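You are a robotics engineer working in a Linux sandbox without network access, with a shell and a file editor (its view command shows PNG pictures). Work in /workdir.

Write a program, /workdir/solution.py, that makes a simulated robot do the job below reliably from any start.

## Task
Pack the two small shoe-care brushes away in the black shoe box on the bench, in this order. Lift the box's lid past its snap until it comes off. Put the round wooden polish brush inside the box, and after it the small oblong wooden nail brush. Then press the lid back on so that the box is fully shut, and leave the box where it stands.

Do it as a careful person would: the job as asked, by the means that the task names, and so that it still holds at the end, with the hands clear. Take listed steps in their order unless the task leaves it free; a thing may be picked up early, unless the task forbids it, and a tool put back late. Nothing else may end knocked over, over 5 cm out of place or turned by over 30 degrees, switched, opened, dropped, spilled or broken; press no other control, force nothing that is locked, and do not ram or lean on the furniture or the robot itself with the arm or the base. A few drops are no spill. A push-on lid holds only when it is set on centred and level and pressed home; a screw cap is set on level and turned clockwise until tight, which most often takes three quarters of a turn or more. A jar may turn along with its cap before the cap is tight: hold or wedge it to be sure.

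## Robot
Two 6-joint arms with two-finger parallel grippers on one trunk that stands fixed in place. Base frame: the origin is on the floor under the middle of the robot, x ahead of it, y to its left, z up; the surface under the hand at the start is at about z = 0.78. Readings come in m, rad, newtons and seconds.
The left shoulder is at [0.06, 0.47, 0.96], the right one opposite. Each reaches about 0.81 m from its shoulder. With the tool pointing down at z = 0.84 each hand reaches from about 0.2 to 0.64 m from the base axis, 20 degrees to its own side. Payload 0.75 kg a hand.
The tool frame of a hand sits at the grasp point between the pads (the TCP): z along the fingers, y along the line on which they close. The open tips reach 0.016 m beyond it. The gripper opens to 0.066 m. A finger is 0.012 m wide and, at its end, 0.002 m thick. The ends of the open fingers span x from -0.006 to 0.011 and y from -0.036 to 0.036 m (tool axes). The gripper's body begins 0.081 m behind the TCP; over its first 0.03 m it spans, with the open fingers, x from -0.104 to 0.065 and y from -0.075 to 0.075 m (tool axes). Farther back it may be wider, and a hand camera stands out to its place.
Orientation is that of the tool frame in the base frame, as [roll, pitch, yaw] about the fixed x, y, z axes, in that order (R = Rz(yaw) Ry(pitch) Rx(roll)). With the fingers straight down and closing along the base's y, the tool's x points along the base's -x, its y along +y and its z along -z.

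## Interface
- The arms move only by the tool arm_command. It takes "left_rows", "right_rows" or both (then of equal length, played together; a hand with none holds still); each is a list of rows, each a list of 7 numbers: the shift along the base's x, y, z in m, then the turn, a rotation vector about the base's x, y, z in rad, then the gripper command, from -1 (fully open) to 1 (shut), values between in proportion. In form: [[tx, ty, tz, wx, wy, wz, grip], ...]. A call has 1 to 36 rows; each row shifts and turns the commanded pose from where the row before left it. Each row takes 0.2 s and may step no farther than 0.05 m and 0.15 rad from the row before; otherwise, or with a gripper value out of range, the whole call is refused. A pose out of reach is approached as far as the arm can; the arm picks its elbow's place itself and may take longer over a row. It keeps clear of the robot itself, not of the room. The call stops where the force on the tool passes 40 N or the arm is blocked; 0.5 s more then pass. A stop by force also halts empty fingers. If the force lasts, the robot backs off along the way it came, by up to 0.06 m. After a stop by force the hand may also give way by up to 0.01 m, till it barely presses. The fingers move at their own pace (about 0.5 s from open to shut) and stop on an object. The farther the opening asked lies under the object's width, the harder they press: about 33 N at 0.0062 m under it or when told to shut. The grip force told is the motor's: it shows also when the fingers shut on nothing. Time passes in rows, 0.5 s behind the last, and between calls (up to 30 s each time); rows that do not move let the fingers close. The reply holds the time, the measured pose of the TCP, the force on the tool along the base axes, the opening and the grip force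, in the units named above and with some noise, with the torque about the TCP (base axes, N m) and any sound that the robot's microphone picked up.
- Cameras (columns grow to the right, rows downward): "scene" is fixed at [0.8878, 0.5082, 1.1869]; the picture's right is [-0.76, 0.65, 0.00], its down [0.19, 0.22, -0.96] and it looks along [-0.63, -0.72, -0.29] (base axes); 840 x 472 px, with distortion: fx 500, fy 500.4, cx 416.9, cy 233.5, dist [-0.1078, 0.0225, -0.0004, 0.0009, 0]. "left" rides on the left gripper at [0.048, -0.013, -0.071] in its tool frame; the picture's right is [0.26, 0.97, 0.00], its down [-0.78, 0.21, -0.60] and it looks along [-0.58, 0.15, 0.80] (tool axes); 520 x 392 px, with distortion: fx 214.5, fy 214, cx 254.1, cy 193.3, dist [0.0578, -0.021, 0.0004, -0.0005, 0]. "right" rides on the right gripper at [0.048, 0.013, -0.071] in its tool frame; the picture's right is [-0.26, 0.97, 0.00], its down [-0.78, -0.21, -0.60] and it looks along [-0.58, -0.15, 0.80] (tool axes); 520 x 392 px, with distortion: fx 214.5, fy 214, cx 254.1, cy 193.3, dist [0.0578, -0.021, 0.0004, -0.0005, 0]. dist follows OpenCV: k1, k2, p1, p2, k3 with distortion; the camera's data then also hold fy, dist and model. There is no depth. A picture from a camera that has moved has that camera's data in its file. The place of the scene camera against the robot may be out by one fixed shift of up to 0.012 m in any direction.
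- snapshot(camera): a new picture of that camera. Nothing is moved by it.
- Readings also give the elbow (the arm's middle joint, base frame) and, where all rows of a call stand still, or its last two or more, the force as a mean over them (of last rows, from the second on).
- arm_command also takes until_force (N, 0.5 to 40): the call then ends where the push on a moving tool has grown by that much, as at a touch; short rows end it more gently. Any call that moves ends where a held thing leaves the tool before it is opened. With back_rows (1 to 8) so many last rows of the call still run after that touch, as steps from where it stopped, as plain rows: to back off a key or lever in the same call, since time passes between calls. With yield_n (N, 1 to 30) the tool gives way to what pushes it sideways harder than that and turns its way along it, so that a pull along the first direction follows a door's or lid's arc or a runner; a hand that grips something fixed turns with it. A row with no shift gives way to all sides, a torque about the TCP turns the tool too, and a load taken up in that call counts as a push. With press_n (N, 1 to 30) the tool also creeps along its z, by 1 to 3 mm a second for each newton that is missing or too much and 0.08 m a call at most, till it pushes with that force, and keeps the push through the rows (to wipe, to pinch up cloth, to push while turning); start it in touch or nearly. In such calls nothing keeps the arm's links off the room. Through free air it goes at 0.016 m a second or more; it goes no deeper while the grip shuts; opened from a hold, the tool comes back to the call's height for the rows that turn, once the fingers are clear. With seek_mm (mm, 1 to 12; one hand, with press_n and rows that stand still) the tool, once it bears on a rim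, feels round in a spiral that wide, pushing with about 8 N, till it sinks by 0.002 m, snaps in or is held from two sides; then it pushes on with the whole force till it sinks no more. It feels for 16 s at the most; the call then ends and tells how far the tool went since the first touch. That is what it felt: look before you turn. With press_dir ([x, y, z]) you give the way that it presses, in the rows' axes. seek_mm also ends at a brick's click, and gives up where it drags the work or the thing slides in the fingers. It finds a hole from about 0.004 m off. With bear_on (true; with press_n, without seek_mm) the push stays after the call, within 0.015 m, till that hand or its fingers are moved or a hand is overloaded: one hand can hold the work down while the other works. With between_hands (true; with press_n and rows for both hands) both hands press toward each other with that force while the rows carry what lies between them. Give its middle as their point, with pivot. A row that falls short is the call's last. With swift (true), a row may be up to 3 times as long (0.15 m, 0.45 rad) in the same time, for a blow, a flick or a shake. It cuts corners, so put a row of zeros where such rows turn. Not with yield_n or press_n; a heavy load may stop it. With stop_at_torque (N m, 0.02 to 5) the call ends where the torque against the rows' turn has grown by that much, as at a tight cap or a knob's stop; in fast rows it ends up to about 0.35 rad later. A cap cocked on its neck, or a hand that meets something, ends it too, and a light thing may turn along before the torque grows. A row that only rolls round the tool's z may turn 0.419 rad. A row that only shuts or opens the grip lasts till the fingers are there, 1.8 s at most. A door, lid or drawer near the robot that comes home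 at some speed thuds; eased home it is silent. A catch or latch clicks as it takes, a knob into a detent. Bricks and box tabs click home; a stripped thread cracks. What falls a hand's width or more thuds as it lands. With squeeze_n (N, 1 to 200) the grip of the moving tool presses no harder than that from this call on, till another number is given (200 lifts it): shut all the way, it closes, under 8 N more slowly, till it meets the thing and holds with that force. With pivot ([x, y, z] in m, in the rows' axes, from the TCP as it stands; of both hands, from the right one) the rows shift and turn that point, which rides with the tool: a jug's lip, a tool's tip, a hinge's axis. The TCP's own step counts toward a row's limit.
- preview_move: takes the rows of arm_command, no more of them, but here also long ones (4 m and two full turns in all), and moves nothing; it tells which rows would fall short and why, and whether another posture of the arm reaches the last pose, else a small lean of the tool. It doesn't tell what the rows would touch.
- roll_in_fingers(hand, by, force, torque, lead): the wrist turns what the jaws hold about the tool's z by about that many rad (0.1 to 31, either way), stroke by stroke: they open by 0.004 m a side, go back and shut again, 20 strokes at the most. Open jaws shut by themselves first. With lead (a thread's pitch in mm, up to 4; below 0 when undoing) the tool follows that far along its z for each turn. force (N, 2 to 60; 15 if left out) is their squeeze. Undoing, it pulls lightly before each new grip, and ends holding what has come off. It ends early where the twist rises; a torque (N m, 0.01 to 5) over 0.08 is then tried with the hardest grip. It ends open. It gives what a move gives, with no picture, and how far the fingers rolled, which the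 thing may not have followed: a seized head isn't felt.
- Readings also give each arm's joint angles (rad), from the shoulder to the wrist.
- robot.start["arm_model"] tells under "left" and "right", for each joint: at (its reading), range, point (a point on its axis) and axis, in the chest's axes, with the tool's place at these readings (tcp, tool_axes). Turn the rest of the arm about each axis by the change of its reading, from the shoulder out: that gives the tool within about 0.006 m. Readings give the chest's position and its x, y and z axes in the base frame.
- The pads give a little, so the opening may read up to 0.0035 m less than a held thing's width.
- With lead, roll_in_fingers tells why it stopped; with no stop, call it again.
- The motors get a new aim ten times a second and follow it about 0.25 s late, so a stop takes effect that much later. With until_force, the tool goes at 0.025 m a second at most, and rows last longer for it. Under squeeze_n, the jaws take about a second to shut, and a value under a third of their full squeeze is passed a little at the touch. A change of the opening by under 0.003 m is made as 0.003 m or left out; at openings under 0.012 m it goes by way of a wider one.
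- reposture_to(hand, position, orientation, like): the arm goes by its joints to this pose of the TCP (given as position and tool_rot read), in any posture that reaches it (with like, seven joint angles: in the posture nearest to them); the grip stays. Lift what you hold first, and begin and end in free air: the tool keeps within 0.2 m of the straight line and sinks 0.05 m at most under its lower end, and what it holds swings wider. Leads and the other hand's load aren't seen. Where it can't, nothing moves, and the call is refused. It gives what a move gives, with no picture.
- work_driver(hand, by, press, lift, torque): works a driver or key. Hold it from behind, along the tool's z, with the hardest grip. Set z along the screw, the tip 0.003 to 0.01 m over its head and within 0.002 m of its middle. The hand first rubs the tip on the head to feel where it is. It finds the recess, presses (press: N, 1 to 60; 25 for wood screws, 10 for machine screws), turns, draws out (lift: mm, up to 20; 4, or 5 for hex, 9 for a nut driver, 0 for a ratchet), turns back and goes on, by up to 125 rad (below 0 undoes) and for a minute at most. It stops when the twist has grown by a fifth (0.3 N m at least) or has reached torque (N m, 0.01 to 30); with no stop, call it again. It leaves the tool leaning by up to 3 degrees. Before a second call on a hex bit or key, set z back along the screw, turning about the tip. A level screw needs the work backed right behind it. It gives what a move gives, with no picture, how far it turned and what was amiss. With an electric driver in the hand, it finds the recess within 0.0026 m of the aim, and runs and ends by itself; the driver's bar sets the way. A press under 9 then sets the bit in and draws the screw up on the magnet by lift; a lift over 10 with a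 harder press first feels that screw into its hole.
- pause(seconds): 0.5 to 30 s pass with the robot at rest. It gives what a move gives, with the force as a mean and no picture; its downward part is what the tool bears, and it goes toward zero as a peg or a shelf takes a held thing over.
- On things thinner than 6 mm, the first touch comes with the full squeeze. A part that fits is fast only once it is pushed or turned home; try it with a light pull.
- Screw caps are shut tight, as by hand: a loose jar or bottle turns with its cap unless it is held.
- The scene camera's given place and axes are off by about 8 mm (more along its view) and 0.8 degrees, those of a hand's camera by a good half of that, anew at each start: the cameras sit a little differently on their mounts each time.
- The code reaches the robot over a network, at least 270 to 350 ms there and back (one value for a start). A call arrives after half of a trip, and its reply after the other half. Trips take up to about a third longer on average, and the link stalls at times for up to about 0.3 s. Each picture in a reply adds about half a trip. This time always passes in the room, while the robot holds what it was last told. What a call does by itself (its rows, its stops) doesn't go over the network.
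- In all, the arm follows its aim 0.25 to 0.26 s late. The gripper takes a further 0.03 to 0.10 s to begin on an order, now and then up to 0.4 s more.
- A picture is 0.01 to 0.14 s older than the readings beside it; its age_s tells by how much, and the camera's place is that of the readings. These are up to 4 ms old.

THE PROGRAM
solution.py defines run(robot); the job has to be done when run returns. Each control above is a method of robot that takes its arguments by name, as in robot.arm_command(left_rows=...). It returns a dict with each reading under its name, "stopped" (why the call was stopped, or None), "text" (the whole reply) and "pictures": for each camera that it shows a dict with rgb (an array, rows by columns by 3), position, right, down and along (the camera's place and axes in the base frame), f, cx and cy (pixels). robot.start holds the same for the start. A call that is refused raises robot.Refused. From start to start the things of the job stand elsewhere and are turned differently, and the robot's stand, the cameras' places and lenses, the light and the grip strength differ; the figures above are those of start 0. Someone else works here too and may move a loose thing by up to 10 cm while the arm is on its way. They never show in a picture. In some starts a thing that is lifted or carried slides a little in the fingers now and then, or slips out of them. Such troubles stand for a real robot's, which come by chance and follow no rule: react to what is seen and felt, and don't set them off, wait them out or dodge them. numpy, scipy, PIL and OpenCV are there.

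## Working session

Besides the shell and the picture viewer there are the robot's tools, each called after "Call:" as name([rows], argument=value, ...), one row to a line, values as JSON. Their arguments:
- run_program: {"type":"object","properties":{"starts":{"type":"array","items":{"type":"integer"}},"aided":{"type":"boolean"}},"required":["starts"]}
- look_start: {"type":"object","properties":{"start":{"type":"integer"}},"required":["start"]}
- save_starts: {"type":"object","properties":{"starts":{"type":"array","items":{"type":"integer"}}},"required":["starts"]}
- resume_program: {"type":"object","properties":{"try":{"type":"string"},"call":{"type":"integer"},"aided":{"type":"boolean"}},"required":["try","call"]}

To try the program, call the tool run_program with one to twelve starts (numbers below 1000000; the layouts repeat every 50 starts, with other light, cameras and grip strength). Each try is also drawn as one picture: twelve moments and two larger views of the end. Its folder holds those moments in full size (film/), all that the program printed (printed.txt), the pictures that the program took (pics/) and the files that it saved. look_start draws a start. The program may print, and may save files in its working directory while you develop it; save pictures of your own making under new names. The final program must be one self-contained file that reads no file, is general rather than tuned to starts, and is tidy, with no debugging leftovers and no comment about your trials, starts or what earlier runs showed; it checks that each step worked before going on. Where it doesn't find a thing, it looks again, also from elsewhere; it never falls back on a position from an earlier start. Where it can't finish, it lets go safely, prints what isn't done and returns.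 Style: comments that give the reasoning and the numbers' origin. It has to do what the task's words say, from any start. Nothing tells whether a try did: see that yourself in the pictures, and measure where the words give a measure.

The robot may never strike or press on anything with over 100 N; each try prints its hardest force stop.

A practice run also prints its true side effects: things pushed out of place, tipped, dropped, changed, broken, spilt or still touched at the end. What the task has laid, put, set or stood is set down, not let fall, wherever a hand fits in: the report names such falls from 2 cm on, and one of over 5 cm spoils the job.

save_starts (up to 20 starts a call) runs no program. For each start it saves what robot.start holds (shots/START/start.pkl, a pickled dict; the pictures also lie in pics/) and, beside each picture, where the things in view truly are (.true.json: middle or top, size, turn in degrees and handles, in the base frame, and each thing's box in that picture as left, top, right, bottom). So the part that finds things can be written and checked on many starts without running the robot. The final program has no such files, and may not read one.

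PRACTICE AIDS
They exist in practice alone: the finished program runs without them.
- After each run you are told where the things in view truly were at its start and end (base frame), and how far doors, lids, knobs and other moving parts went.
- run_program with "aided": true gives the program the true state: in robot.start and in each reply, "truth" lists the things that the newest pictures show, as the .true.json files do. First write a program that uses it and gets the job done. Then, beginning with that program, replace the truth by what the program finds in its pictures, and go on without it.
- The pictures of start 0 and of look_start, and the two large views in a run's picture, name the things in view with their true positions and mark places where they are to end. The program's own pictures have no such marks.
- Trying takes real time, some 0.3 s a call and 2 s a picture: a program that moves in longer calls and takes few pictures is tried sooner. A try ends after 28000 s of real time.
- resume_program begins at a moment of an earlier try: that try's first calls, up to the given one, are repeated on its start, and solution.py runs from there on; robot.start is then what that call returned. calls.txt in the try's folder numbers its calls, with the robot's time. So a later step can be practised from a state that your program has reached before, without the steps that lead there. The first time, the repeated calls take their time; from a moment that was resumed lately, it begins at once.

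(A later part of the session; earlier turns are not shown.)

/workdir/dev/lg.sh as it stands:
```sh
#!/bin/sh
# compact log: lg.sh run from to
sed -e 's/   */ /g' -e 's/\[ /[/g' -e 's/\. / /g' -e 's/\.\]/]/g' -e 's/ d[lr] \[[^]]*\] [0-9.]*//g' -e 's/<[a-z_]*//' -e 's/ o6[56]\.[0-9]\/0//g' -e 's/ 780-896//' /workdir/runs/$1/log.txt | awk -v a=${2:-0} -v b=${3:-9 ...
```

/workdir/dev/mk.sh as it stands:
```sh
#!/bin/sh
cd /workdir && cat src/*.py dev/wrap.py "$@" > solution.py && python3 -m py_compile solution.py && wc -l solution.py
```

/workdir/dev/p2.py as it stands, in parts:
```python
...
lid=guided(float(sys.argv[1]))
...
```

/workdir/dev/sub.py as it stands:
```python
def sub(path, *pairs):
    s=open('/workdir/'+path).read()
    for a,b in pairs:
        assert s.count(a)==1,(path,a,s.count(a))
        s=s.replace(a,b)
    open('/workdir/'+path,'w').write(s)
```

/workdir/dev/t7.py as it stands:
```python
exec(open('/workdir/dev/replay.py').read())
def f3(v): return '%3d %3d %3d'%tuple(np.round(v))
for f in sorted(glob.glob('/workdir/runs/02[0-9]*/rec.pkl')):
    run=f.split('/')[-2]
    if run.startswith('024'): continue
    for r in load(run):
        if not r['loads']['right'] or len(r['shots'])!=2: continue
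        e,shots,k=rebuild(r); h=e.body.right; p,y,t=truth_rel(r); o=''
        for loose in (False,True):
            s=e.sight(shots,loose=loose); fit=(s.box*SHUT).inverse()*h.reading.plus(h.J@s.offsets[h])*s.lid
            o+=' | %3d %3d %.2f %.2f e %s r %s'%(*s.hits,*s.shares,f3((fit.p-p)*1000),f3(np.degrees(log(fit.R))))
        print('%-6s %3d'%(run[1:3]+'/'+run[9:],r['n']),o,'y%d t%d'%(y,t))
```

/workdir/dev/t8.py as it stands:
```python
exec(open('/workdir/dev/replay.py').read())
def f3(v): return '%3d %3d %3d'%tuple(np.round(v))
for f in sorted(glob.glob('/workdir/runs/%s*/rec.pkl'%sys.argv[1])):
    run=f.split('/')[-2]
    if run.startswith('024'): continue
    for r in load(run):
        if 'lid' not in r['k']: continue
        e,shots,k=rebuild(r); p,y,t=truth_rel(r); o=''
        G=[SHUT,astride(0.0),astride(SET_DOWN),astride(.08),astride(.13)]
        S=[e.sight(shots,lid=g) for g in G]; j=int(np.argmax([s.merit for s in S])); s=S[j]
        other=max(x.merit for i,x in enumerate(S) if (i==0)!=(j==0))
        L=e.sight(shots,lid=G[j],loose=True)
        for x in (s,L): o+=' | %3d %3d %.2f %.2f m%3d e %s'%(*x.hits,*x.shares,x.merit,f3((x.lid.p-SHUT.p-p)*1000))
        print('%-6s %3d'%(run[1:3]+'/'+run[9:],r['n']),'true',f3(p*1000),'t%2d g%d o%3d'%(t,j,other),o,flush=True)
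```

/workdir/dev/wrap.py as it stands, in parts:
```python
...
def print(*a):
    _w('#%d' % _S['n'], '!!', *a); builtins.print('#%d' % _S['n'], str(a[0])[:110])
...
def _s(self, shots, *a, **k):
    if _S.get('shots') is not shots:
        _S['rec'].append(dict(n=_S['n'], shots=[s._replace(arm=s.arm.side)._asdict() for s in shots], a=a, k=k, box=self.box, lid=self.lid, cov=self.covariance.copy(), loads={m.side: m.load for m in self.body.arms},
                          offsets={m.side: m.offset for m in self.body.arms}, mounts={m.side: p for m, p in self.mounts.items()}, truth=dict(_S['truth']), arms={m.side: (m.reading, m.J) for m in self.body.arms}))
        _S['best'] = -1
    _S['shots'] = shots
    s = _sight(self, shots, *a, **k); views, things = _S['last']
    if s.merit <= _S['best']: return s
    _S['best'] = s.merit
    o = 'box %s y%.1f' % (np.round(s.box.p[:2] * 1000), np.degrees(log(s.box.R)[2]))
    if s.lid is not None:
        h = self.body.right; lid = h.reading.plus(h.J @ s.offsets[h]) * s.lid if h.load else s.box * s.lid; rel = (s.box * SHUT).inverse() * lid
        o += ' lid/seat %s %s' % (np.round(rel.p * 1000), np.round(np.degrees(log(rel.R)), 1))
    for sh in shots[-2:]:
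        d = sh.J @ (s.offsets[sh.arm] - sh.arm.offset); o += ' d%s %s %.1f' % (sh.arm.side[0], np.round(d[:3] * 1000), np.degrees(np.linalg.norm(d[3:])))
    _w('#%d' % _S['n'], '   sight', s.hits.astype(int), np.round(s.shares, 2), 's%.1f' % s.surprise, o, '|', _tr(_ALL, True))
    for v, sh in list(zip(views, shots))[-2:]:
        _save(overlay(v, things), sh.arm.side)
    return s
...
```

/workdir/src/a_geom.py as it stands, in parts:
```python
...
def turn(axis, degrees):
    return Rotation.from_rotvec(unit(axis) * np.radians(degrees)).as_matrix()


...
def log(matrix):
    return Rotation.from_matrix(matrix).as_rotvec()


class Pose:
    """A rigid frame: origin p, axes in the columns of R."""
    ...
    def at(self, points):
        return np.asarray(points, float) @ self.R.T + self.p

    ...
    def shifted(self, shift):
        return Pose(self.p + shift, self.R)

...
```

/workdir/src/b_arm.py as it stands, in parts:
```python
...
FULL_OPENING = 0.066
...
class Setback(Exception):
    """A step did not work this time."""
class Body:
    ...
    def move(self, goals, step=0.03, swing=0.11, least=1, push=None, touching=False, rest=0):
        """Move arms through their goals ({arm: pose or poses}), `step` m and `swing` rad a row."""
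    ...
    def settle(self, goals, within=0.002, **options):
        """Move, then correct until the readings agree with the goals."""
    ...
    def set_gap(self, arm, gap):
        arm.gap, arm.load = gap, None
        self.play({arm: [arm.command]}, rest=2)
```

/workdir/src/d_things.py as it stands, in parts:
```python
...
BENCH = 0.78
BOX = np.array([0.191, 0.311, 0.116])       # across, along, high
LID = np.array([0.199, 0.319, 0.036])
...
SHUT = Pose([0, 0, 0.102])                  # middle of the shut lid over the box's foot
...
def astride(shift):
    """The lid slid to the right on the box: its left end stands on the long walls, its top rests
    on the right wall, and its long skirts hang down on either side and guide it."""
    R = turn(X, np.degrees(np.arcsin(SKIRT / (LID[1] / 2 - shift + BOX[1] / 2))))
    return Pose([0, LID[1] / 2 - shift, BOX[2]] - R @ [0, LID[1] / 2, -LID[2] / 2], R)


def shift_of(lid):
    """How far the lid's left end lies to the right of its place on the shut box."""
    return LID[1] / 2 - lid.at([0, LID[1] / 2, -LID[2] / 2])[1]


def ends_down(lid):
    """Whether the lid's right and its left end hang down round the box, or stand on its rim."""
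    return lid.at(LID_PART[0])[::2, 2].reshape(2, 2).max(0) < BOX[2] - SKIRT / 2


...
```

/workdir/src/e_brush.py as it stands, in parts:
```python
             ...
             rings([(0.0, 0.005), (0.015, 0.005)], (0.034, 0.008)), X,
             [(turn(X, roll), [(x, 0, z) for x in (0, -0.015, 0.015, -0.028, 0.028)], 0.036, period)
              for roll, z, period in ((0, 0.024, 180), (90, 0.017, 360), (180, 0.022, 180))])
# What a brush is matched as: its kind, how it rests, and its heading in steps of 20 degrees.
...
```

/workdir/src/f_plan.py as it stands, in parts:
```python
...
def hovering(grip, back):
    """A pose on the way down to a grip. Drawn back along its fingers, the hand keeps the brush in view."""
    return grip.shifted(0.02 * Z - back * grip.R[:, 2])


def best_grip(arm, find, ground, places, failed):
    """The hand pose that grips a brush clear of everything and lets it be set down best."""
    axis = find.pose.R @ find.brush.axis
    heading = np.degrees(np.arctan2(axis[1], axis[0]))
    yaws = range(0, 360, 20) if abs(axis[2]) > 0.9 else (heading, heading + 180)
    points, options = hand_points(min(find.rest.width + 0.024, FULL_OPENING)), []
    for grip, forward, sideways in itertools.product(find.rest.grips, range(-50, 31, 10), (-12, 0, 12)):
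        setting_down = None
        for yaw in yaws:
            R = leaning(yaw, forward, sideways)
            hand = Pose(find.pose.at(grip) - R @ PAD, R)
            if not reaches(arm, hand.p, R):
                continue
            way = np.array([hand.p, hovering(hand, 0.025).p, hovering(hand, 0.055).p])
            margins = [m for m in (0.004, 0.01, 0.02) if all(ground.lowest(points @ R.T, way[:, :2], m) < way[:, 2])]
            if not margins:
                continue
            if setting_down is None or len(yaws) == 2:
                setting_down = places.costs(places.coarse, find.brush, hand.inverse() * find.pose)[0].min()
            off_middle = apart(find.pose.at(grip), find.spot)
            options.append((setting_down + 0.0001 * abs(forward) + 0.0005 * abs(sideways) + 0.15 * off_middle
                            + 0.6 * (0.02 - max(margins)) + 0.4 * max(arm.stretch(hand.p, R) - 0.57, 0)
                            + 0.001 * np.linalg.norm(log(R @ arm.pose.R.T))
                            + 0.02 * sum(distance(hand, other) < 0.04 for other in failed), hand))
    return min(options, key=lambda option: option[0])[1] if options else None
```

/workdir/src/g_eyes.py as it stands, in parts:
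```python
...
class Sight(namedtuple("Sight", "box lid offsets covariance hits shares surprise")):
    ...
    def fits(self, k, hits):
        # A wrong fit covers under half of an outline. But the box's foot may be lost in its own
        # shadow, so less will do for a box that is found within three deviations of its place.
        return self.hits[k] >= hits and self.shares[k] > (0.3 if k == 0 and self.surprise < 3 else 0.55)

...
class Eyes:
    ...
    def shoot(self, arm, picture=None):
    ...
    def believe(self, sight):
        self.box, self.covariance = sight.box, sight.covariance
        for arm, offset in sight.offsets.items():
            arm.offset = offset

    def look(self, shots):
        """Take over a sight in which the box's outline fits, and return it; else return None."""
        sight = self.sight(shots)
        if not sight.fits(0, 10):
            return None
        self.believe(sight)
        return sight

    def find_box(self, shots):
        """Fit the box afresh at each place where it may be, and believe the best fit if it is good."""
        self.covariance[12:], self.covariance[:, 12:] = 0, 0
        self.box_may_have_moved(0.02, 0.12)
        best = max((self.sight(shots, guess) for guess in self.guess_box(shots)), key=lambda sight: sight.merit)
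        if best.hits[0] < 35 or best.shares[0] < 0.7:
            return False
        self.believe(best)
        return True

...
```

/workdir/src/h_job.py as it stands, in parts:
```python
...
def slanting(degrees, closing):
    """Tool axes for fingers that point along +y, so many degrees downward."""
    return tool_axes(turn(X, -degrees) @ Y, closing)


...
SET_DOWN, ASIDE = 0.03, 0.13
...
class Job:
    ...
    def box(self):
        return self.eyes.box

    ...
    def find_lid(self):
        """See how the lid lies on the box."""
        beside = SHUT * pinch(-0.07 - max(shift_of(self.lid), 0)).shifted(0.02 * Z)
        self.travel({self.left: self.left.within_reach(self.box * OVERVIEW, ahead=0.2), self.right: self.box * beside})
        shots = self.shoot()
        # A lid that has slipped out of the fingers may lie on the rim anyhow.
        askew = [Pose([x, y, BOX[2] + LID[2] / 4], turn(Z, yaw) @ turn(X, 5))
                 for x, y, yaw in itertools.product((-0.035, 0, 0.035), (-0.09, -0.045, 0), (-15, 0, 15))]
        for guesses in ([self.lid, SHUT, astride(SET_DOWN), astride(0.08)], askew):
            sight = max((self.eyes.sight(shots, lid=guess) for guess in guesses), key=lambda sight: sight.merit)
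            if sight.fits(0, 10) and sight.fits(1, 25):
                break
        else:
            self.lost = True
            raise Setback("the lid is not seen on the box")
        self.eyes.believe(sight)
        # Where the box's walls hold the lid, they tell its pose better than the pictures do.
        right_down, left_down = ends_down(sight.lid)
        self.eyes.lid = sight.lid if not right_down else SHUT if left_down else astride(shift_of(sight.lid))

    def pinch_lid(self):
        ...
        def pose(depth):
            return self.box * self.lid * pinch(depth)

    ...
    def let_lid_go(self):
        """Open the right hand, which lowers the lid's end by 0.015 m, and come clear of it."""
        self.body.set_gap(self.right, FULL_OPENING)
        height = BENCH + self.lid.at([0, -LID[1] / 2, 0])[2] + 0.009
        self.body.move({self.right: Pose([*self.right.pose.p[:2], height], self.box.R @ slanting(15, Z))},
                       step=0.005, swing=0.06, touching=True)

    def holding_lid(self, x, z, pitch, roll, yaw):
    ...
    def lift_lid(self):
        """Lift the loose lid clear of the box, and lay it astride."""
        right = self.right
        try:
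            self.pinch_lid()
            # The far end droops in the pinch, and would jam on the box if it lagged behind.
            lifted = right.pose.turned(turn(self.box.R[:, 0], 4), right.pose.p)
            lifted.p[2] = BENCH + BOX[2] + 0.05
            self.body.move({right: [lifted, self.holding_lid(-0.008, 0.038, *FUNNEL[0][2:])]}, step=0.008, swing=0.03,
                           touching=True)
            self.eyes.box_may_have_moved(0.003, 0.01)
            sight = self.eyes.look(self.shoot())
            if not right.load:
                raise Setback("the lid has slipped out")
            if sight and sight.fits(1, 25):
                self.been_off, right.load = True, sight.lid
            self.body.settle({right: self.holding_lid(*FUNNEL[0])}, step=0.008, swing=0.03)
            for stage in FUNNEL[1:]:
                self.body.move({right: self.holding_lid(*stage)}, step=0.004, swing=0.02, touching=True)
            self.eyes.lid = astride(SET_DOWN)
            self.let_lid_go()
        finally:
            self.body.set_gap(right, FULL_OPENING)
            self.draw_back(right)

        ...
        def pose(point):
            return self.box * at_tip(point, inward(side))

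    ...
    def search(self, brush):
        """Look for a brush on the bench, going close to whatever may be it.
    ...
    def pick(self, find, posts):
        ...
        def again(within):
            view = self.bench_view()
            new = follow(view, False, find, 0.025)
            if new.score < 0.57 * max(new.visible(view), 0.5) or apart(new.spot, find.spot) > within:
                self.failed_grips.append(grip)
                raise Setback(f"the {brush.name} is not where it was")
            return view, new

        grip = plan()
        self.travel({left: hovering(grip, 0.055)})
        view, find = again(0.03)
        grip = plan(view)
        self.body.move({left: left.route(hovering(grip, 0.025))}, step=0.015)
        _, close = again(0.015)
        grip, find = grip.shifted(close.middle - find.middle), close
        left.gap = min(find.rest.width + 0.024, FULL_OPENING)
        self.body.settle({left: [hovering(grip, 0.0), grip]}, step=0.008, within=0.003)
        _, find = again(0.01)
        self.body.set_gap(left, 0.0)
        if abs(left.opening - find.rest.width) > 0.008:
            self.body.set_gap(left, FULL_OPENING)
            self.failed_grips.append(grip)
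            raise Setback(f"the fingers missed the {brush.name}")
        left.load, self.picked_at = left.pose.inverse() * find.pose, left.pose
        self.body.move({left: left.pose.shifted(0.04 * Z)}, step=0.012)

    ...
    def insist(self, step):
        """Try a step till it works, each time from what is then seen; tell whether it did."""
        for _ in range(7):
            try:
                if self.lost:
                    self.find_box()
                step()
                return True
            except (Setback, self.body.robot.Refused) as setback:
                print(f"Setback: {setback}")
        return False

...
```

View /workdir/dev/o.png

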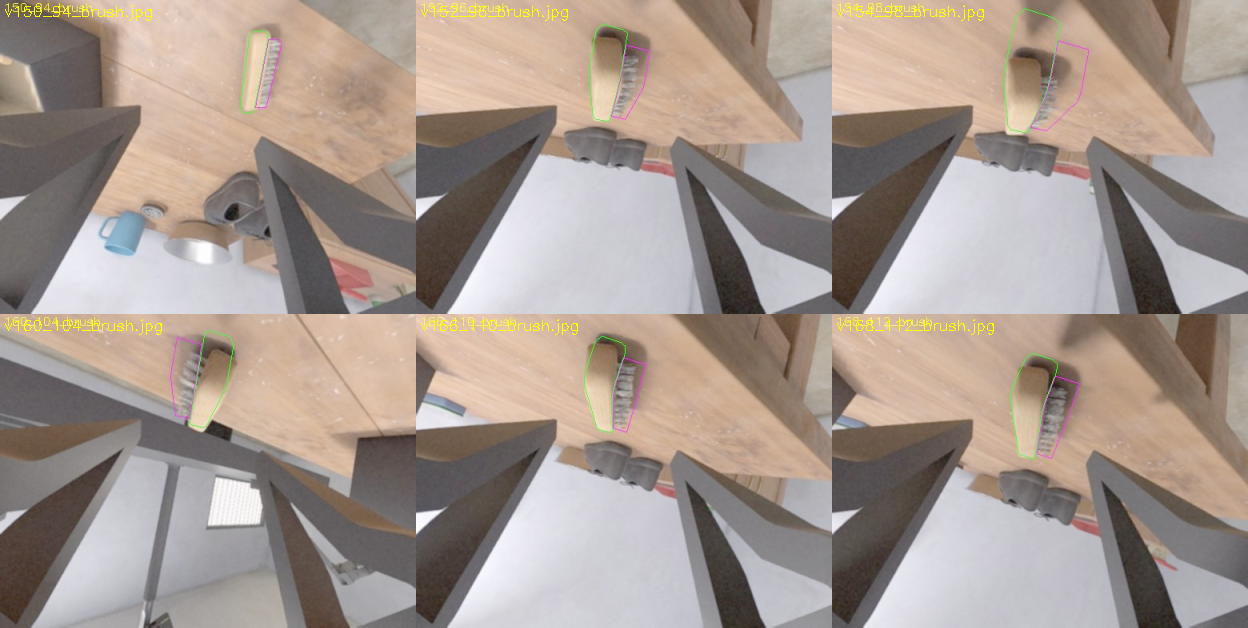

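```bash
cd /workdir; cat > /tmp/ed.py <<'EOF'
from sub import sub
sub('src/h_job.py',
('''        shots = self.shoot()
        # A lid that has slipped out of the fingers may lie on the rim anyhow.
        askew = [Pose([x, y, BOX[2] + LID[2] / 4], turn(Z, yaw) @ turn(X, 5))
                 for x, y, yaw in itertools.product((-0.035, 0, 0.035), (-0.09, -0.045, 0), (-15, 0, 15))]
        for guesses in ([self.lid, SHUT, astride(SET_DOWN), astride(0.08)], askew):
            sight = max((self.eyes.sight(shots, lid=guess) for guess in guesses), key=lambda sight: sight.merit)
            if sight.fits(0, 10) and sight.fits(1, 25):
                break
        else:
            self.lost = True
            raise Setback("the lid is not seen on the box")
        self.eyes.believe(sight)
        # Where the box's walls hold the lid, they tell its pose better than the pictures do.
        right_down, left_down = ends_down(sight.lid)
        self.eyes.lid = sight.lid if not right_down else SHUT if left_down else astride(shift_of(sight.lid))
''','''        # A lid that has slipped out of the fingers may lie on the rim anyhow.
        askew = [Pose([x, y, BOX[2] + LID[2] / 4], turn(Z, yaw) @ turn(X, 5))
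                 for x, y, yaw in itertools.product((-0.035, 0, 0.035), (-0.09, -0.045, 0), (-15, 0, 15))]
        sight = self.eyes.look_for_lid(self.shoot(), [SHUT, *map(astride, (0, SET_DOWN, 0.08, ASIDE))], askew)
        if not sight:
            self.lost = True
            raise Setback("the lid is not seen on the box")
        # Where the box's walls hold the lid, they tell its pose better than the pictures do.
        right_down, left_down = ends_down(sight.lid)
        self.eyes.lid = sight.lid if not right_down else SHUT if left_down else astride(shift_of(sight.lid))
'''),
('''        """Open the right hand, which lowers the lid's end by 0.015 m, and come clear of it."""
        self.body.set_gap(self.right, FULL_OPENING)
        height = BENCH + self.lid.at([0, -LID[1] / 2, 0])[2] + 0.009
        self.body.move({self.right: Pose([*self.right.pose.p[:2], height], self.box.R @ slanting(15, Z))},
                       step=0.005, swing=0.06, touching=True)
''','''        """Open the right hand and lower it till the lid's end hangs midway between the fingers.

        A finger that still touched would drag the lid along, so the hand leaves down its slope.
        """
        self.body.set_gap(self.right, FULL_OPENING)
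        height = BENCH + self.lid.at([0, -LID[1] / 2, 0])[2] + 0.002
        free = Pose([*self.right.pose.p[:2], height], self.box.R @ slanting(10, Z))
        self.body.move({self.right: [free, free.shifted(self.box.R @ [0, -0.025, -0.004])]},
                       step=0.005, swing=0.06, touching=True)
'''),
('''            sight = self.eyes.look(self.shoot())
            if not right.load:
                raise Setback("the lid has slipped out")
            if sight and sight.fits(1, 25):
                self.been_off, right.load = True, sight.lid
''','''            if not right.load:
                raise Setback("the lid has slipped out")
            sight = self.eyes.look_for_lid(self.shoot(), [None], [None])
            if sight:
                self.been_off, right.load = True, sight.lid
'''),
('''        _, close = again(0.015)
        grip, find = grip.shifted(close.middle - find.middle), close
        left.gap = min(find.rest.width + 0.024, FULL_OPENING)
        self.body.settle({left: [hovering(grip, 0.0), grip]}, step=0.008, within=0.003)
        _, find = again(0.01)
''','''        _, close = again(0.015)
        grip, find = grip.shifted(close.middle - find.middle), close
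        left.gap = min(find.rest.width + 0.024, FULL_OPENING)
        self.body.settle({left: [hovering(grip, 0.0), grip]}, step=0.008, within=0.003)
'''),
('        for _ in range(7):\n','        for _ in range(10):\n'),
)
sub('src/g_eyes.py',
('''    def find_box(self, shots):''','''    def look_for_lid(self, shots, guided, loose):
        """Like `look`, with the lid fitted from each guess; from the loose ones only in doubt.

        A loose fit can bend toward wrong edges, so it has to be far better to be believed.
        """
        def best(guesses, loose):
            return max((self.sight(shots, lid=guess, loose=loose) for guess in guesses), key=lambda it: it.merit)

        sight = best(guided, False)
        if sight.shares[1] < 0.55:
            other = best(loose, True)
            if other.fits(1, 25) and other.merit > 1.4 * sight.merit:
                sight = other
        if not sight.fits(0, 10) or sight.hits[1] < 25 or sight.shares[1] < 0.4:
            return None
        self.believe(sight)
        return sight

    def find_box(self, shots):'''))
sub('src/e_brush.py',
('''             [(turn(X, roll), [(x, 0, z) for x in (0, -0.015, 0.015, -0.028, 0.028)], 0.036, period)
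              for roll, z, period in ((0, 0.024, 180), (90, 0.017, 360), (180, 0.022, 180))])''',
'''             [(turn(X, roll), [(x, 0, z) for x in (0, -0.014, 0.014, -0.026, 0.026)], 0.036, period)
              for roll, z, period in ((0, 0.021, 180), (77, 0.017, 360), (180, 0.022, 180))])'''))
sub('src/f_plan.py',
('''    for grip, forward, sideways in itertools.product(find.rest.grips, range(-50, 31, 10), (-12, 0, 12)):''',
'''    # Leaning farther, the camera would come too low to tell how far away the brush is.
    forwards = range(-40 if find.rest is find.brush.rests[0] else -30, 31, 10)
    for grip, forward, sideways in itertools.product(find.rest.grips, forwards, (-12, 0, 12)):'''),
('0.15 * off_middle','40 * off_middle ** 2'))
sub('dev/wrap.py',
("    if _S.get('shots') is not shots:","    if _S.get('shots') is not shots:\n        _S['id'] = 0"))
EOF
cd dev; PYTHONPATH=. python3 /tmp/ed.py; cd ..; sh dev/mk.sh; export OMP_NUM_THREADS=1; python3 dev/p2.py 0.0255 6 13 14 17 19 1 2>&1 | cut -c1-170
```

```text
1799 solution.py
6 [ 0.51 -0.1 ] round grip [0.573 0.166 0.836] lean12 off 0.000 place [-0.056  0.072  0.069] lean17 fall 0.010 gap 0.009 tilt 6 0.5 0.7s
6 [ 0.51 -0.1 ] nail  grip [0.373 0.093 0.805] lean32 off 0.014 place [-0.006  0.112  0.066] lean16 fall 0.032 gap 0.020 tilt 19 0.5 1.3s
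13 [ 0.46 -0.15] round grip [0.506 0.221 0.837] lean20 off 0.000 place [-0.028  0.106  0.072] lean17 fall 0.013 gap 0.011 tilt 4 0.6 0.8s
13 [ 0.46 -0.15] nail  grip [0.538 0.138 0.805] lean30 off 0.026 place [0.006 0.071 0.084] lean31 fall 0.033 gap 0.007 tilt 59 0.5 1.7s
14 [ 0.51 -0.15] round grip [0.604 0.059 0.837] lean40 off 0.000 place [-0.037  0.107  0.089] lean28 fall 0.029 gap 0.026 tilt 12 0.4 0.4s
14 [ 0.51 -0.15] nail  grip [0.545 0.165 0.809] lean40 off 0.026 place [-0.042  0.079  0.09 ] lean28 fall 0.042 gap 0.016 tilt 62 0.4 2.1s
17 [ 0.51 -0.1 ] round grip [0.637 0.165 0.837] lean30 off 0.000 place [-0.002  0.056  0.085] lean30 fall 0.025 gap 0.025 tilt 1 0.5 0.5s
17 [ 0.51 -0.1 ] nail  grip [0.5   0.214 0.805] lean30 off 0.014 place [-0.025  0.093  0.074] lean17 fall 0.033 gap 0.010 tilt 47 0.6 3.2s
19 [ 0.46 -0.15] round grip [0.565 0.051 0.837] lean30 off 0.000 place [-0.025  0.109  0.07 ] lean15 fall 0.011 gap 0.007 tilt 19 0.5 0.4s
19 [ 0.46 -0.15] nail  grip [0.344 0.101 0.809] lean40 off 0.014 place [-0.043  0.071  0.074] lean21 fall 0.036 gap 0.010 tilt 55 0.5 1.0s
1 [ 0.46 -0.05] round grip [0.542 0.161 0.837] lean10 off 0.000 place [-0.025  0.058  0.067] lean10 fall 0.007 gap 0.007 tilt 0 1.0 0.8s
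1 [ 0.46 -0.05] nail  grip [0.272 0.146 0.808] lean 0 off 0.000 place [0.029 0.102 0.04 ] lean 7 fall 0.009 gap 0.007 tilt 7 1.1 3.3s
```

Call:
run_program(starts=[6,9,13,14,17,19], aided=true)

```text
start 6: the program ran to its end; ended at 276 s after 144 calls; force stops 0; side effects: nail brush was let fall 2 cm into its place; picture: runs/026_start6/film.png
truly, at the start (base frame, m): shoe box middle [0.51, -0.1, 0.838], turned -90.0 degrees; round polish brush middle [0.575, 0.17, 0.811], turned 170.0 degrees; nail brush middle [0.367, 0.073, 0.797], turned 69.0 degrees; box lid middle [0.51, -0.1, 0.882], turned -90.0 degrees
truly, at the end (base frame, m): shoe box middle [0.51, -0.091, 0.838], turned -88.0 degrees; box lid middle [0.51, -0.091, 0.882], turned -88.0 degrees
truly, parts that move: right bench drawer slides from 0 (shut) to 320 (open) mm: 0 at the start, 0 to 0 on the way, 0 at the end; left bench drawer slides from 0 (shut) to 320 (open) mm: 0 at the start, 0 to 0 on the way, 0 at the end
#74 Setback: the round polish brush is not where it was
#144 Done.

start 9: the program ran to its end; ended at 257 s after 130 calls; force stops 0; side effects: none; picture: runs/026_start9/film.png
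truly, at the start (base frame, m): shoe box middle [0.46, -0.05, 0.838], turned -90.0 degrees; round polish brush middle [0.517, 0.193, 0.811], turned -172.0 degrees; nail brush middle [0.358, 0.251, 0.797], turned -81.0 degrees; box lid middle [0.46, -0.05, 0.882], turned -90.0 degrees
truly, at the end (base frame, m): shoe box middle [0.471, -0.029, 0.838], turned -89.0 degrees; box lid middle [0.471, -0.029, 0.882], turned -89.0 degrees
#130 Done.

start 13: the program ran to its end; ended at 262 s after 136 calls; force stops 0; side effects: nail brush was let fall 3 cm into its place; picture: runs/026_start13/film.png
truly, at the start (base frame, m): shoe box middle [0.46, -0.15, 0.838], turned -90.0 degrees; round polish brush middle [0.505, 0.221, 0.811], turned -42.0 degrees; nail brush middle [0.528, 0.106, 0.797], turned -107.0 degrees; box lid middle [0.46, -0.15, 0.882], turned -90.0 degrees
truly, at the end (base frame, m): shoe box middle [0.466, -0.145, 0.838], turned -90.0 degrees; box lid middle [0.466, -0.145, 0.882], turned -90.0 degrees
#136 Done.

start 14: the program ran to its end; ended at 265 s after 134 calls; force stops 0; side effects: round polish brush was let fall 3 cm into its place; picture: runs/026_start14/film.png
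truly, at the start (base frame, m): shoe box middle [0.51, -0.15, 0.838], turned -90.0 degrees; round polish brush middle [0.605, 0.058, 0.811], turned 24.0 degrees; nail brush middle [0.572, 0.17, 0.797], turned -169.0 degrees; box lid middle [0.51, -0.15, 0.882], turned -90.0 degrees
truly, at the end (base frame, m): shoe box middle [0.516, -0.14, 0.838], turned -91.0 degrees; box lid middle [0.516, -0.14, 0.882], turned -92.0 degrees
truly, parts that move: left bench drawer slides from 0 (shut) to 320 (open) mm: 0 at the start, 0 to 0 on the way, 0 at the end
#134 Done.

start 17: the program ran to its end; ended at 353 s after 192 calls; force stops 0; side effects: none; picture: runs/026_start17/film.png
truly, at the start (base frame, m): shoe box middle [0.51, -0.1, 0.838], turned -90.0 degrees; round polish brush middle [0.637, 0.165, 0.811], turned 93.0 degrees; nail brush middle [0.501, 0.193, 0.797], turned 92.0 degrees; box lid middle [0.51, -0.1, 0.882], turned -90.0 degrees
truly, at the end (base frame, m): shoe box middle [0.509, -0.087, 0.838], turned -90.0 degrees; box lid middle [0.509, -0.087, 0.882], turned -90.0 degrees
truly, parts that move: right bench drawer slides from 0 (shut) to 320 (open) mm: 0 at the start, 0 to 0 on the way, 0 at the end; left bench drawer slides from 0 (shut) to 320 (open) mm: 0 at the start, 0 to 0 on the way, 0 at the end
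#76 Setback: the round polish brush is not where it was
#183 Setback: the lid is not seen on the box
#192 Done.

start 19: the program ran to its end; ended at 306 s after 170 calls; force stops 0; side effects: none; picture: runs/026_start19/film.png
truly, at the start (base frame, m): shoe box middle [0.46, -0.15, 0.838], turned -90.0 degrees; round polish brush middle [0.565, 0.051, 0.811], turned 3.0 degrees; nail brush middle [0.353, 0.089, 0.797], turned -53.0 degrees; box lid middle [0.46, -0.15, 0.882], turned -90.0 degrees
truly, at the end (base frame, m): shoe box middle [0.455, -0.175, 0.838], turned -89.0 degrees; box lid middle [0.455, -0.175, 0.882], turned -89.0 degrees
#94 Setback: a pose was out of reach
#170 Done.
```

```bash
cd /workdir; cat > dev/bx.sh <<'EOF'
#!/bin/sh
# where the box moved by >=3 mm
for r in "$@"; do python3 - $r <<'P'
import sys,re
r=sys.argv[1]; last=None; o=[]
for l in open(f'/workdir/runs/{r}/log.txt'):
    m=re.search(r'\|.* box\[(-?\d+) (-?\d+) (\d+) y(-?\d+) t(\d+)',l)
    if m:
        v=list(map(int,m.groups()))
        if last and (max(abs(a-b) for a,b in zip(v[:3],last[:3]))>=3 or v[4]>1): w=l.split(); o.append('%s %s(%d,%d%s)'%(w[0],w[2].split('<')[0] if 's' in w[1] and w[1]!='sight' else 'sight',v[0]-last[0],v[1]-last[1],' t%d'%v[4] if v[4] else ''))
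        last=v
print(r,' '.join(o))
P
done
EOF
sh dev/bx.sh 026_start6 026_start9 026_start13 026_start14 026_start17 026_start19; sh dev/lg.sh 026_start17 128 192 170 | grep -v "miss \[" | cut -c1-150 | head -70
```

```text
026_start6 #17 pry(3,0) #41 lift_lid(-7,0) #129 push_lid(0,6)
026_start9 #13 pry(0,3) #16 pry(6,0 t3) #17 pry(3,1 t5) #18 pry(0,-3) #27 pinch_lid(0,7) #30 pinch_lid(-1,3) #118 push_lid(1,6)
026_start13 #16 pry(2,-1 t1) #17 pry(5,0 t3) #18 pry(4,1 t7) #19 pry(-2,0) #121 push_lid(0,5)
026_start14 #14 pry(0,4) #17 pry(4,0 t2) #18 pry(2,1 t2) #19 pry(1,0) #120 push_lid(0,5)
026_start17 #17 pry(3,0) #18 pry(5,1) #20 draw_back(-3,0) #130 push_lid(1,7) #168 push_lid(0,5) #180 press_lid(-4,-4)
026_start19 #17 pry(5,0 t2) #18 pry(2,0 t5) #19 pry(-1,0) #40 lift_lid(-3,0) #126 push_lid(0,4) #127 push_lid(0,7) #140 lift_lid(-12,-33 t7) #142 sight(-1,-1 t7) #143 lift_lid(-3,0 t7) #144 lift_lid(6,0 t7) #145 lift_lid(-3,0 t7) #146 lift_lid(1,0 t8) #147 lift_lid(6,-1 t6) #148 lift_lid(2,0 t2) #149 lift_lid(3,0 t2) #150 lift_lid(0,-1) #166 press_lid(-4,-3)
#128 234s push_lid R[505 -423 869] F[13 -2 -4] o0.0/26 | 
#129 240s push_lid R[508 -284 891] F[2 -2 -8] o0.0/26 | lid[515 -97 897 y-90 t6 863-932] box[515 -95 838 y-90 t0] round[507 -38 815 y105 t0 784-846] n
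#130 243s push_lid R[508 -279 903] F[3 0 -9] o0.0/26 | lid[515 -90 897 y-90 t6 863-932] box[516 -88 838 y-90 t0] round[507 -32 815 y105 t0 784-846] na
#131 244s draw_back R[507 -296 902] F[17 3 -6] o0.0/26 | 
#132 246s draw_back R[505 -343 901] F[17 1 -7] o0.0/26 | 
#133 251s travel L[376 24 1076] F[-12 16 -9] R[505 -485 906] F[-13 6 6] | 
#135 sight [46 37] [0.78 0.51] s1.3 box [510 -100] y-1.2 lid/seat [0 0 0] [-0 -0 -0] | 
#135 sight [46 59] [0.77 0.81] s1.4 box [510 -101] y-1.7 lid/seat [0 -1 16] [6 0 -0] | 
#135 sight [46 60] [0.77 0.82] s2.0 box [510 -95] y-2.0 lid/seat [0 -7 17] [5.4 -0 -0.1] | 
#136 256s pinch_lid R[502 -290 878] F[0 0 4] | 
#137 sight [61] [0.85] s2.9 box [509 -102] y-1.6 | 
#138 258s pinch_lid R[504 -281 880] F[-3 0 -9] | 
#139 259s pinch_lid R[503 -281 881] F[15 1 -10] | 
#140 261s pinch_lid R[504 -268 882] F[15 -2 -11] | 
#142 sight [116] [0.68] s1.0 box [508 -100] y-1.6 | 
#143 263s pinch_lid R[504 -267 883] F[8 -1 -3] o34.8/33 | lid[515 -90 898 y-90 t6 863-932] round[507 -31 815 y105 t0 784-846] nail[489 13 829 y-107 t5
#144 267s lift_lid R[493 -296 948] F[10 1 -10] o34.8/32 | lid[496 -120 969 y-87 t10 918-1020] box[515 -87 838 y-90 t0] round[507 -31 815 y104 t0 784-8
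#146 sight [76 86] [0.69 0.6 ] s2.9 box [506 -102] y-1.8 lid/seat [-16 -34 87] [8.8 -6.1 2.4] | lid[496 -121 970 y-87 t10 918-1021]
#147 269s lift_lid R[493 -303 929] F[0 1 4] o34.8/34 | lid[498 -122 951 y-87 t10 902-1001]
#148 271s lift_lid R[492 -301 909] F[-11 0 6] o34.8/33 | lid[498 -120 931 y-88 t10 881-982]
#149 272s lift_lid R[498 -301 908] F[-14 0 6] o34.8/33 | lid[504 -120 931 y-87 t9 883-979]
#150 274s lift_lid R[507 -302 898] F[-15 1 6] o34.8/33 | lid[511 -120 921 y-87 t7 881-960] box[516 -87 838 y-90 t0] round[507 -31 815 y105 t0 784-846]
#151 276s lift_lid R[503 -301 888] F[4 -1 3] o34.8/33 | lid[515 -121 910 y-90 t7 872-949]
#152 277s lift_lid R[500 -301 880] F[5 0 4] o34.8/33 | lid[513 -120 899 y-90 t6 863-934] box[515 -87 838 y-90 t0] round[506 -31 815 y104 t0 784-846] n
#153 279s let_lid_go R[500 -301 881] F[1 1 0] | lid[514 -120 896 y-90 t7 859-932]
#154 282s let_lid_go R[497 -326 877] F[-13 2 5] | 
#155 283s lift_lid R[497 -326 877] F[-10 3 7] | 
#156 285s draw_back R[495 -340 877] F[-7 2 4] | 
#157 286s draw_back R[493 -383 880] F[-14 4 6] | 
#158 289s travel L[376 27 1072] F[-8 11 -5] R[498 -372 908] F[-10 2 5] | 
#160 sight [23 0] [0.38 0 ] s1.1 box [505 -106] y-1.8 lid/seat [0 0 1] [-0.1 -0.1 0 ] | 
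#160 sight [41 53] [0.48 0.74] s0.8 box [507 -103] y-1.5 lid/seat [-0 -34 13] [6.6 0.1 0 ] | 
#161 295s travel R[500 -346 914] F[2 -2 6] | 
#163 sight [119] [0.6] s2.4 box [508 -101] y-1.4 | 
#164 298s push_lid R[502 -317 890] F[3 -1 5] o0.0/23 | 
#165 299s push_lid R[502 -316 890] F[19 -1 -5] o0.0/24 | 
#166 300s push_lid R[502 -315 890] F[13 0 -6] o0.0/23 | 
#167 302s push_lid R[504 -276 893] F[-12 -4 3] o0.0/23 | lid[514 -89 897 y-90 t6 863-932] round[506 -30 815 y104 t0 784-846] nail[489 14 829 y-108 t52
#168 305s push_lid R[504 -269 906] F[-1 -1 -8] o0.0/22 | lid[515 -81 883 y-90 t0 865-901] box[515 -82 838 y-90 t0] round[506 -25 815 y104 t0 784-846] 
#169 306s draw_back R[505 -284 906] F[16 4 -4] o0.0/23 | nail[488 19 829 y-108 t52 779-879]
#170 308s draw_back R[505 -329 906] F[16 2 -5] o0.0/23 | 
#171 313s travel L[377 28 1071] F[-11 17 -9] R[502 -375 902] F[-15 3 6] | 
#173 sight [40 66] [0.62 0.8 ] s1.6 box [508 -94] y-1.9 lid/seat [0 0 0] [-0 0 -0] | 
#174 319s travel L[397 181 1064] F[13 -12 4] R[503 -95 947] F[2 1 6] o0.0/26 | 
#175 322s press_lid R[505 -96 920] F[2 1 7] o0.0/26 | 
#176 324s press_lid R[505 -97 919] F[3 2 6] o0.0/26 | lid[514 -82 883 y-90 t0 865-901]
#177 326s press_lid R[504 -97 919] F[1 2 2] o0.0/26 | box[514 -82 838 y-90 t0] round[506 -26 815 y104 t0 784-846]
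#178 328s press_lid R[504 -97 919] F[6 5 6] o0.0/25 | lid[514 -83 883 y-90 t0 865-901]
#179 >> ['heard: snap']
#179 330s press_lid R[504 -98 918] F[13 11 14] o0.0/26 | lid[513 -83 882 y-90 t0 864-900] box[513 -83 838 y-90 t0] round[505 -27 815 y104 t0 784-846] 
#180 332s press_lid R[505 -98 962] F[0 0 -8] o0.0/25 | lid[509 -87 882 y-90 t0 864-900] box[509 -87 838 y-90 t0] round[501 -30 815 y104 t0 784-846] na
#181 337s travel L[376 30 1071] F[-8 11 -4] R[496 -336 904] F[-11 2 5] | 
#183 sight [16 63] [0.25 0.7 ] s3.5 box [508 -96] y-1.6 lid/seat [-0 -1 0] [-0 0 0] | 
#183 !! Setback: the lid is not seen on the box
#185 sight [116] [0.75] s1.2 box [501 -101] y-1.9 | 
#185 sight [116] [0.76] s3.8 box [502 -98] y-2.0 | 
#185 sight [117] [0.76] s4.6 box [500 -101] y-2.3 | 
#186 344s travel L[378 252 1014] F[14 -10 4] R[385 -455 1017] F[18 0 4] | 
#188 sight [138] [0.78] s1.6 box [501 -102] y-1.8 | 
#188 sight [140] [0.79] s5.1 box [499 -101] y-1.7 | 
#189 350s travel L[369 25 1068] F[-13 19 -9] R[487 -338 899] F[-15 2 6] | 
#191 sight [36 68] [0.55 0.76] s0.4 box [500 -102] y-1.8 lid/seat [0 -0 0] [0 0 -0] | 
#192 353s leave L[369 24 1068] F[-2 1 -1] R[488 -339 998] F[-1 2 -8] | 
#192 !! Done.
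end lid[509 -87 882 y-90 t0 864-900] box[509 -87 838 y-90 t0] round[501 -30 815 y104 t0 784-846] nail[483 14 829 y-108 t51 779-879]
```

```bash
cd /workdir; sh dev/lg.sh 026_start19 86 100 170 | grep -v "miss \[" | cut -c1-170; for s in 6 13 14 17 19; do grep -A9 "place hand" runs/026_start$s/log.txt | grep -E "place hand|put" | sed -e 's/   */ /g' -e 's/put<pack//' -e 's/ F\[[^]]*\]//' | tail -6 | cut -c1-130; done
```

```text
#86 140s travel L[390 -31 972] F[7 -9 3] | 
#87 sight [85] [0.64] s0.6 box [455 -158] y-1.1 | 
#87 brushes roun0 [477 -94] y3 s1.12 v1.00
#88 145s travel L[254 201 1055] F[9 -13 4] | 
#89 sight [11] [1] s0.1 box [455 -158] y-1.0 | 
#89 brushes nail2 [361 74] y123 s0.75 v0.68
#90 149s travel L[354 111 983] F[-3 2 3] | 
#91 sight [52] [0.88] s0.5 box [455 -158] y-1.1 | 
#91 brushes nail0 [353 82] y126 s1.16 v1.00
#92 157s travel L[321 124 873] F[2 1 6] | 
#93 sight [48] [0.74] s0.5 box [455 -158] y-1.2 | 
#93 brushes~ nail0 [354 84] y128 s0.84 v0.89
#94 >> ["left hand out of reach, approached as far as the arm can: row 3 (row 3: the arm can't take that pose from this posture; short by 0.01 m and 0.017 rad)"]
#94 159s pick L[329 112 855] F[-6 10 6] | 
#94 !! Setback: a pose was out of reach
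#95 163s travel L[261 190 1037] F[-5 9 -6] | 
#96 sight [11] [1] s0.1 box [455 -158] y-1.2 | 
#96 brushes nail2 [360 78] y123 s0.77 v0.74
#97 168s travel L[356 113 980] F[0 -2 7] | 
#98 sight [53] [0.93] s0.4 box [455 -158] y-1.2 | 
#98 brushes nail0 [353 82] y124 s1.13 v1.00
#99 175s travel L[327 128 872] F[2 1 3] | 
#100 sight [39] [0.71] s0.4 box [455 -158] y-1.3 | 
#100 brushes~ nail0 [351 85] y125 s0.85 v0.86
end lid[455 -175 882 y-89 t0 864-900] box[455 -175 838 y-89 t0] round[472 -108 815 y35 t0 784-846] nail[430 -98 801 y86 t0 784-818]
#111 207s  L[499 2 982] o34.9/25 | nail[510 -13 966 y106 t29 930-1002]
#112 208s  L[498 5 984] o34.9/24 | nail[510 -10 968 y107 t29 932-1004]
#113 211s  L[498 4 867] o34.9/25 | nail[508 -8 847 y106 t34 804-889]
#114 212s  L[499 7 849] o34.9/25 | nail[508 -5 829 y105 t34 786-871]
#115 214s  L[499 7 848] o49.0/0 | lid[517 -228 885 y-87 t10 838-932] nail[507 5 801 y107 t0 784-818]
#116 217s  L[501 8 996] o49.0/0 | lid[517 -228 885 y-87 t10 839-932]
#104 191s  L[467 -52 987] o34.9/31 | nail[480 -54 970 y50 t70 917-1023]
#105 192s  L[468 -49 987] o34.9/31 | nail[481 -51 969 y51 t69 916-1022]
#106 195s  L[464 -49 871] o34.9/31 | nail[474 -48 853 y70 t56 801-904]
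#107 197s  L[471 -50 861] o34.9/31 | nail[481 -49 843 y70 t57 791-894]
#108 199s  L[471 -49 860] o48.9/0 | nail[487 -85 801 y81 t0 784-818]
#109 202s  L[474 -52 994] o48.9/0 | 
#103 193s  L[475 -74 983] o35.0/33 | nail[481 -70 950 y-13 t72 897-1003]
#104 194s  L[473 -76 984] o35.0/34 | nail[479 -72 951 y-13 t71 899-1004]
#105 197s  L[471 -75 888] o35.0/33 | nail[472 -66 856 y-26 t59 806-907]
#106 199s  L[474 -75 875] o35.0/33 | nail[475 -66 844 y-26 t59 793-895]
#107 200s  L[475 -76 875] o49.0/0 | nail[502 -92 801 y-35 t0 784-818]
#108 203s  L[478 -77 996] o49.0/0 | 
#113 203s  L[484 -22 981] o34.8/33 | nail[497 -4 959 y-116 t59 907-1012]
#114 204s  L[482 -20 983] o34.8/33 | nail[495 -2 961 y-116 t58 909-1013]
#115 206s  L[482 -16 876] o34.8/33 | nail[491 5 855 y-103 t47 807-903]
#116 208s  L[480 -19 857] o34.8/33 | round[507 -40 815 y105 t0 784-846] nail[490 3 836 y-103 t47 788-884]
#117 210s  L[480 -19 855] o48.8/0 | nail[489 3 829 y-108 t53 778-880]
#118 213s  L[ 479 -21 1000] o48.8/0 | nail[489 3 829 y-107 t53 779-880]
#109 194s  L[440 -52 986] o35.0/33 | nail[448 -52 966 y63 t67 913-1020]
#110 195s  L[439 -54 980] o35.0/33 | nail[447 -54 960 y62 t67 907-1014]
#111 196s  L[436 -56 981] o35.0/33 | nail[444 -56 961 y61 t67 908-1014]
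#112 197s  L[436 -55 980] o35.0/32 | nail[444 -55 961 y62 t67 907-1014]
#113 200s  L[438 -53 868] o35.0/32 | nail[444 -50 848 y79 t56 797-899]
#114 201s  L[436 -55 850] o35.0/33 | nail[442 -52 829 y81 t56 779-880]
```

```bash
cd /workdir; sh dev/lg.sh 026_start19 122 160 400 | sed -e 's/ round\[.*//' -e 's/ nail\[.*//' | cut -c1-150 | head -60
```

```text
#122 221s travel R[445 -500 890] F[3 -1 6] | 
#124 sight [167] [0.85] s1.5 box [456 -154] y-0.7 | 
#125 224s push_lid R[452 -472 869] F[-1 -1 5] o0.0/26 | 
#126 230s push_lid R[454 -329 890] F[3 -2 -9] o0.0/26 | lid[461 -146 897 y-90 t6 863-932] box[461 -144 838 y-90 t0]
#126 miss [0 2 2] [0.2 -0.4 0.6]
#127 232s push_lid R[454 -323 903] F[-1 -1 -10] o0.0/26 | lid[461 -139 897 y-90 t6 863-932] box[461 -137 838 y-90 t0]
#127 miss [0 2 2] [0.5 -0.4 0 ]
#128 234s draw_back R[453 -339 903] F[1 1 -7] o0.0/26 |
#128 miss [1 1 0] [0 0.1 -0.5]
#129 235s draw_back R[452 -384 902] F[-15 4 1] o0.0/26 | 
#129 miss [1 1 1] [0.2 -0.4 -0.1]
#130 240s travel L[326 -17 1065] F[11 -17 7] R[452 -532 902] F[-9 7 6] | 
#132 sight [52 25] [0.88 0.38] s1.5 box [456 -143] y-0.8 lid/seat [0 0 0] [-0 0 0] | 
#132 sight [54 59] [0.89 0.92] s1.5 box [456 -144] y-1.2 lid/seat [0 -0 16] [6 -0 0] | 
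#133 245s pinch_lid R[451 -330 882] F[3 -2 5] | 
#134 sight [48] [0.69] s3.0 box [455 -145] y-1.1 | 
#135 247s pinch_lid R[450 -319 881] F[10 -2 -11] | 
#136 249s pinch_lid R[453 -312 883] F[9 -3 -11] | 
#136 miss [-1 1 0] [0.4 -0.2 0.2]
#138 sight [101] [0.68] s0.8 box [454 -145] y-1.1 | 
#139 251s pinch_lid R[453 -311 884] F[5 -3 -2] o34.8/33 | lid[461 -136 892 y-90 t4 863-920] box[461 -135 838 y-90 t0]
#140 255s lift_lid R[444 -347 946] F[2 2 -12] o34.8/32 | lid[442 -171 958 y-86 t8 915-1001] box[449 -168 905 y-87 t7 833-977]
#140 miss [-1 -1 3] [0.3 -0.4 -0.1]
#142 sight [0 52] [0 0.41] s1.8 box [458 -144] y-1.0 lid/seat [-21 -26 74] [4.8 -6.5 2.3] | lid[441 -172 958 y-86 t8 915-1001] box[448 -169 905 y-86 t
#142 sight [0 76] [0 0.59] s1.9 box [458 -144] y-1.0 lid/seat [-14 -29 72] [4.1 -5.8 -0.1] | 
#143 257s lift_lid R[442 -347 930] F[-11 2 4] o34.8/33 | lid[439 -172 943 y-86 t8 900-986] box[445 -169 890 y-86 t7 817-962]
#144 258s lift_lid R[445 -347 929] F[14 -4 -13] o34.8/33 | lid[444 -172 941 y-86 t8 898-984] box[451 -169 888 y-87 t7 815-960]
#145 259s lift_lid R[444 -347 933] F[11 -2 -12] o34.8/33 | lid[442 -172 947 y-86 t9 902-992] box[448 -169 893 y-86 t7 819-968]
#146 261s lift_lid R[445 -347 913] F[-14 3 5] o34.8/33 | lid[442 -173 926 y-86 t9 881-970] box[449 -169 872 y-86 t8 798-946]
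#146 miss [-1 0 -2] [0 0.2 0.1]
#147 262s lift_lid R[453 -348 910] F[-13 2 4] o34.8/32 | lid[449 -173 922 y-86 t8 881-964] box[455 -170 869 y-86 t6 797-940]
#147 miss [0 0 -1] [0.3 0.2 -0.2]
#148 264s lift_lid R[460 -348 903] F[-14 2 5] o34.8/33 | lid[457 -173 915 y-86 t5 883-948] box[457 -170 862 y-86 t2 799-925]
#148 miss [0 0 -3] [0 -0 -0]
#149 266s lift_lid R[456 -348 893] F[4 -1 2] o34.8/33 | lid[459 -173 904 y-88 t5 871-938] box[460 -170 851 y-88 t2 787-914]
#149 miss [-1 0 -1] [0.2 0.5 -0.1]
#150 267s lift_lid R[454 -348 884] F[9 -1 4] o34.8/33 | lid[460 -173 893 y-89 t4 864-922] box[460 -171 839 y-89 t0 780-897]
#150 miss [-2 1 -2] [-0.2 -0.3 0.5]
#151 268s let_lid_go R[453 -348 884] F[3 0 4] | lid[460 -171 883 y-89 t0 865-901] box[460 -171 838 y-89 t0]
#152 271s let_lid_go R[453 -374 878] F[-12 5 7] | 
#152 miss [-1 1 -3] [-0.5 0.6 0.1]
#153 272s lift_lid R[453 -374 878] F[-12 5 7] | 
#154 274s draw_back R[454 -390 882] F[-12 5 6] | 
#154 miss [-1 1 -3] [-0.1 0.1 0 ]
#155 276s draw_back R[454 -437 886] F[-12 7 5] | 
#155 miss [-1 1 -4] [-0.2 0 0.1]
#156 278s travel L[327 -9 1077] F[-7 11 -5] R[449 -417 911] F[-13 5 6] | 
#158 sight [51 41] [0.66 0.59] s4.0 box [457 -175] y0.6 lid/seat [0 -0 -0] [-0 0 0] | 
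#159 284s travel L[331 92 1060] F[13 -16 5] R[458 -173 951] F[2 2 6] o0.0/24 | 
#160 286s press_lid R[454 -179 919] F[1 -2 6] o0.0/23 | 
end lid[455 -175 882 y-89 t0 864-900] box[455 -175 838 y-89 t0]
```

```bash
cd /workdir; for r in runs/02[2356]_*; do echo -n "$(basename $r | cut -c2-3,10-): "; grep -A4 -E "push_lid" $r/log.txt | grep -E "push_lid" | grep "lid\[" | sed -e 's/   */ /g' -e 's/\[ /[/g' | python3 -c "
import sys,re
o=''
for l in sys.stdin:
    h=re.search(r'R\[(-?\d+) (-?\d+) (\d+)\]',l); a=re.search(r'lid\[(-?\d+) (-?\d+) (\d+) y(-?\d+) t(\d+) (\d+)',l); b=re.search(r'box\[(-?\d+) (-?\d+)',l)
    if h and a: o+=' | h(%s,%s) lid %s t%s/%s box %s'%(h[2],h[3],a[2],a[5],a[6],b[2] if b else '=')
print(o[:190])"; done
```

```text
220:  | h(-288,892) lid -102 t6/863 box -99 | h(-282,902) lid -95 t0/865 box -95
222:  | h(-267,893) lid -91 t0/865 box = | h(-262,905) lid -87 t0/865 box -87
225:  | h(-272,893) lid -97 t6/863 box -95 | h(-267,904) lid -91 t0/865 box -91
2263:  | h(-328,894) lid -148 t0/865 box -148 | h(-322,907) lid -141 t0/865 box -142
231:  | h(-226,890) lid -56 t6/863 box -49 | h(-219,902) lid -48 t0/865 box =
233: 
234:  | h(-233,892) lid -51 t0/865 box -52 | h(-228,904) lid -46 t0/865 box -47
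236: 
237:  | h(-227,894) lid -49 t0/865 box -49 | h(-222,905) lid -44 t0/865 box -44
238:  | h(-281,892) lid -100 t6/863 box -98 | h(-275,904) lid -92 t0/865 box -93
2510:  | h(-280,892) lid -98 t5/863 box = | h(-275,903) lid -93 t0/865 box -94
2511:  | h(-275,895) lid -94 t0/865 box = | h(-270,906) lid -89 t0/865 box -89
253:  | h(-271,892) lid -95 t0/865 box -95 | h(-264,905) lid -88 t0/865 box -88
256: 
258:  | h(-277,893) lid -97 t6/863 box -95 | h(-271,905) lid -90 t0/865 box -90
259: 
2613:  | h(-329,892) lid -152 t6/863 box = | h(-322,906) lid -145 t0/865 box -145
2614:  | h(-326,892) lid -145 t0/865 box -145 | h(-320,903) lid -139 t0/865 box -140
2617:  | h(-284,891) lid -97 t6/863 box -95 | h(-279,903) lid -90 t6/863 box -88 | h(-276,893) lid -89 t6/863 box = | h(-269,906) lid -81 t0/865 box -82
2619:  | h(-329,890) lid -146 t6/863 box -144 | h(-323,903) lid -139 t6/863 box -137
266:  | h(-276,893) lid -94 t0/865 box -94 | h(-270,904) lid -87 t0/865 box -88
269:  | h(-214,891) lid -34 t0/865 box -35 | h(-209,903) lid -29 t0/865 box -29
```

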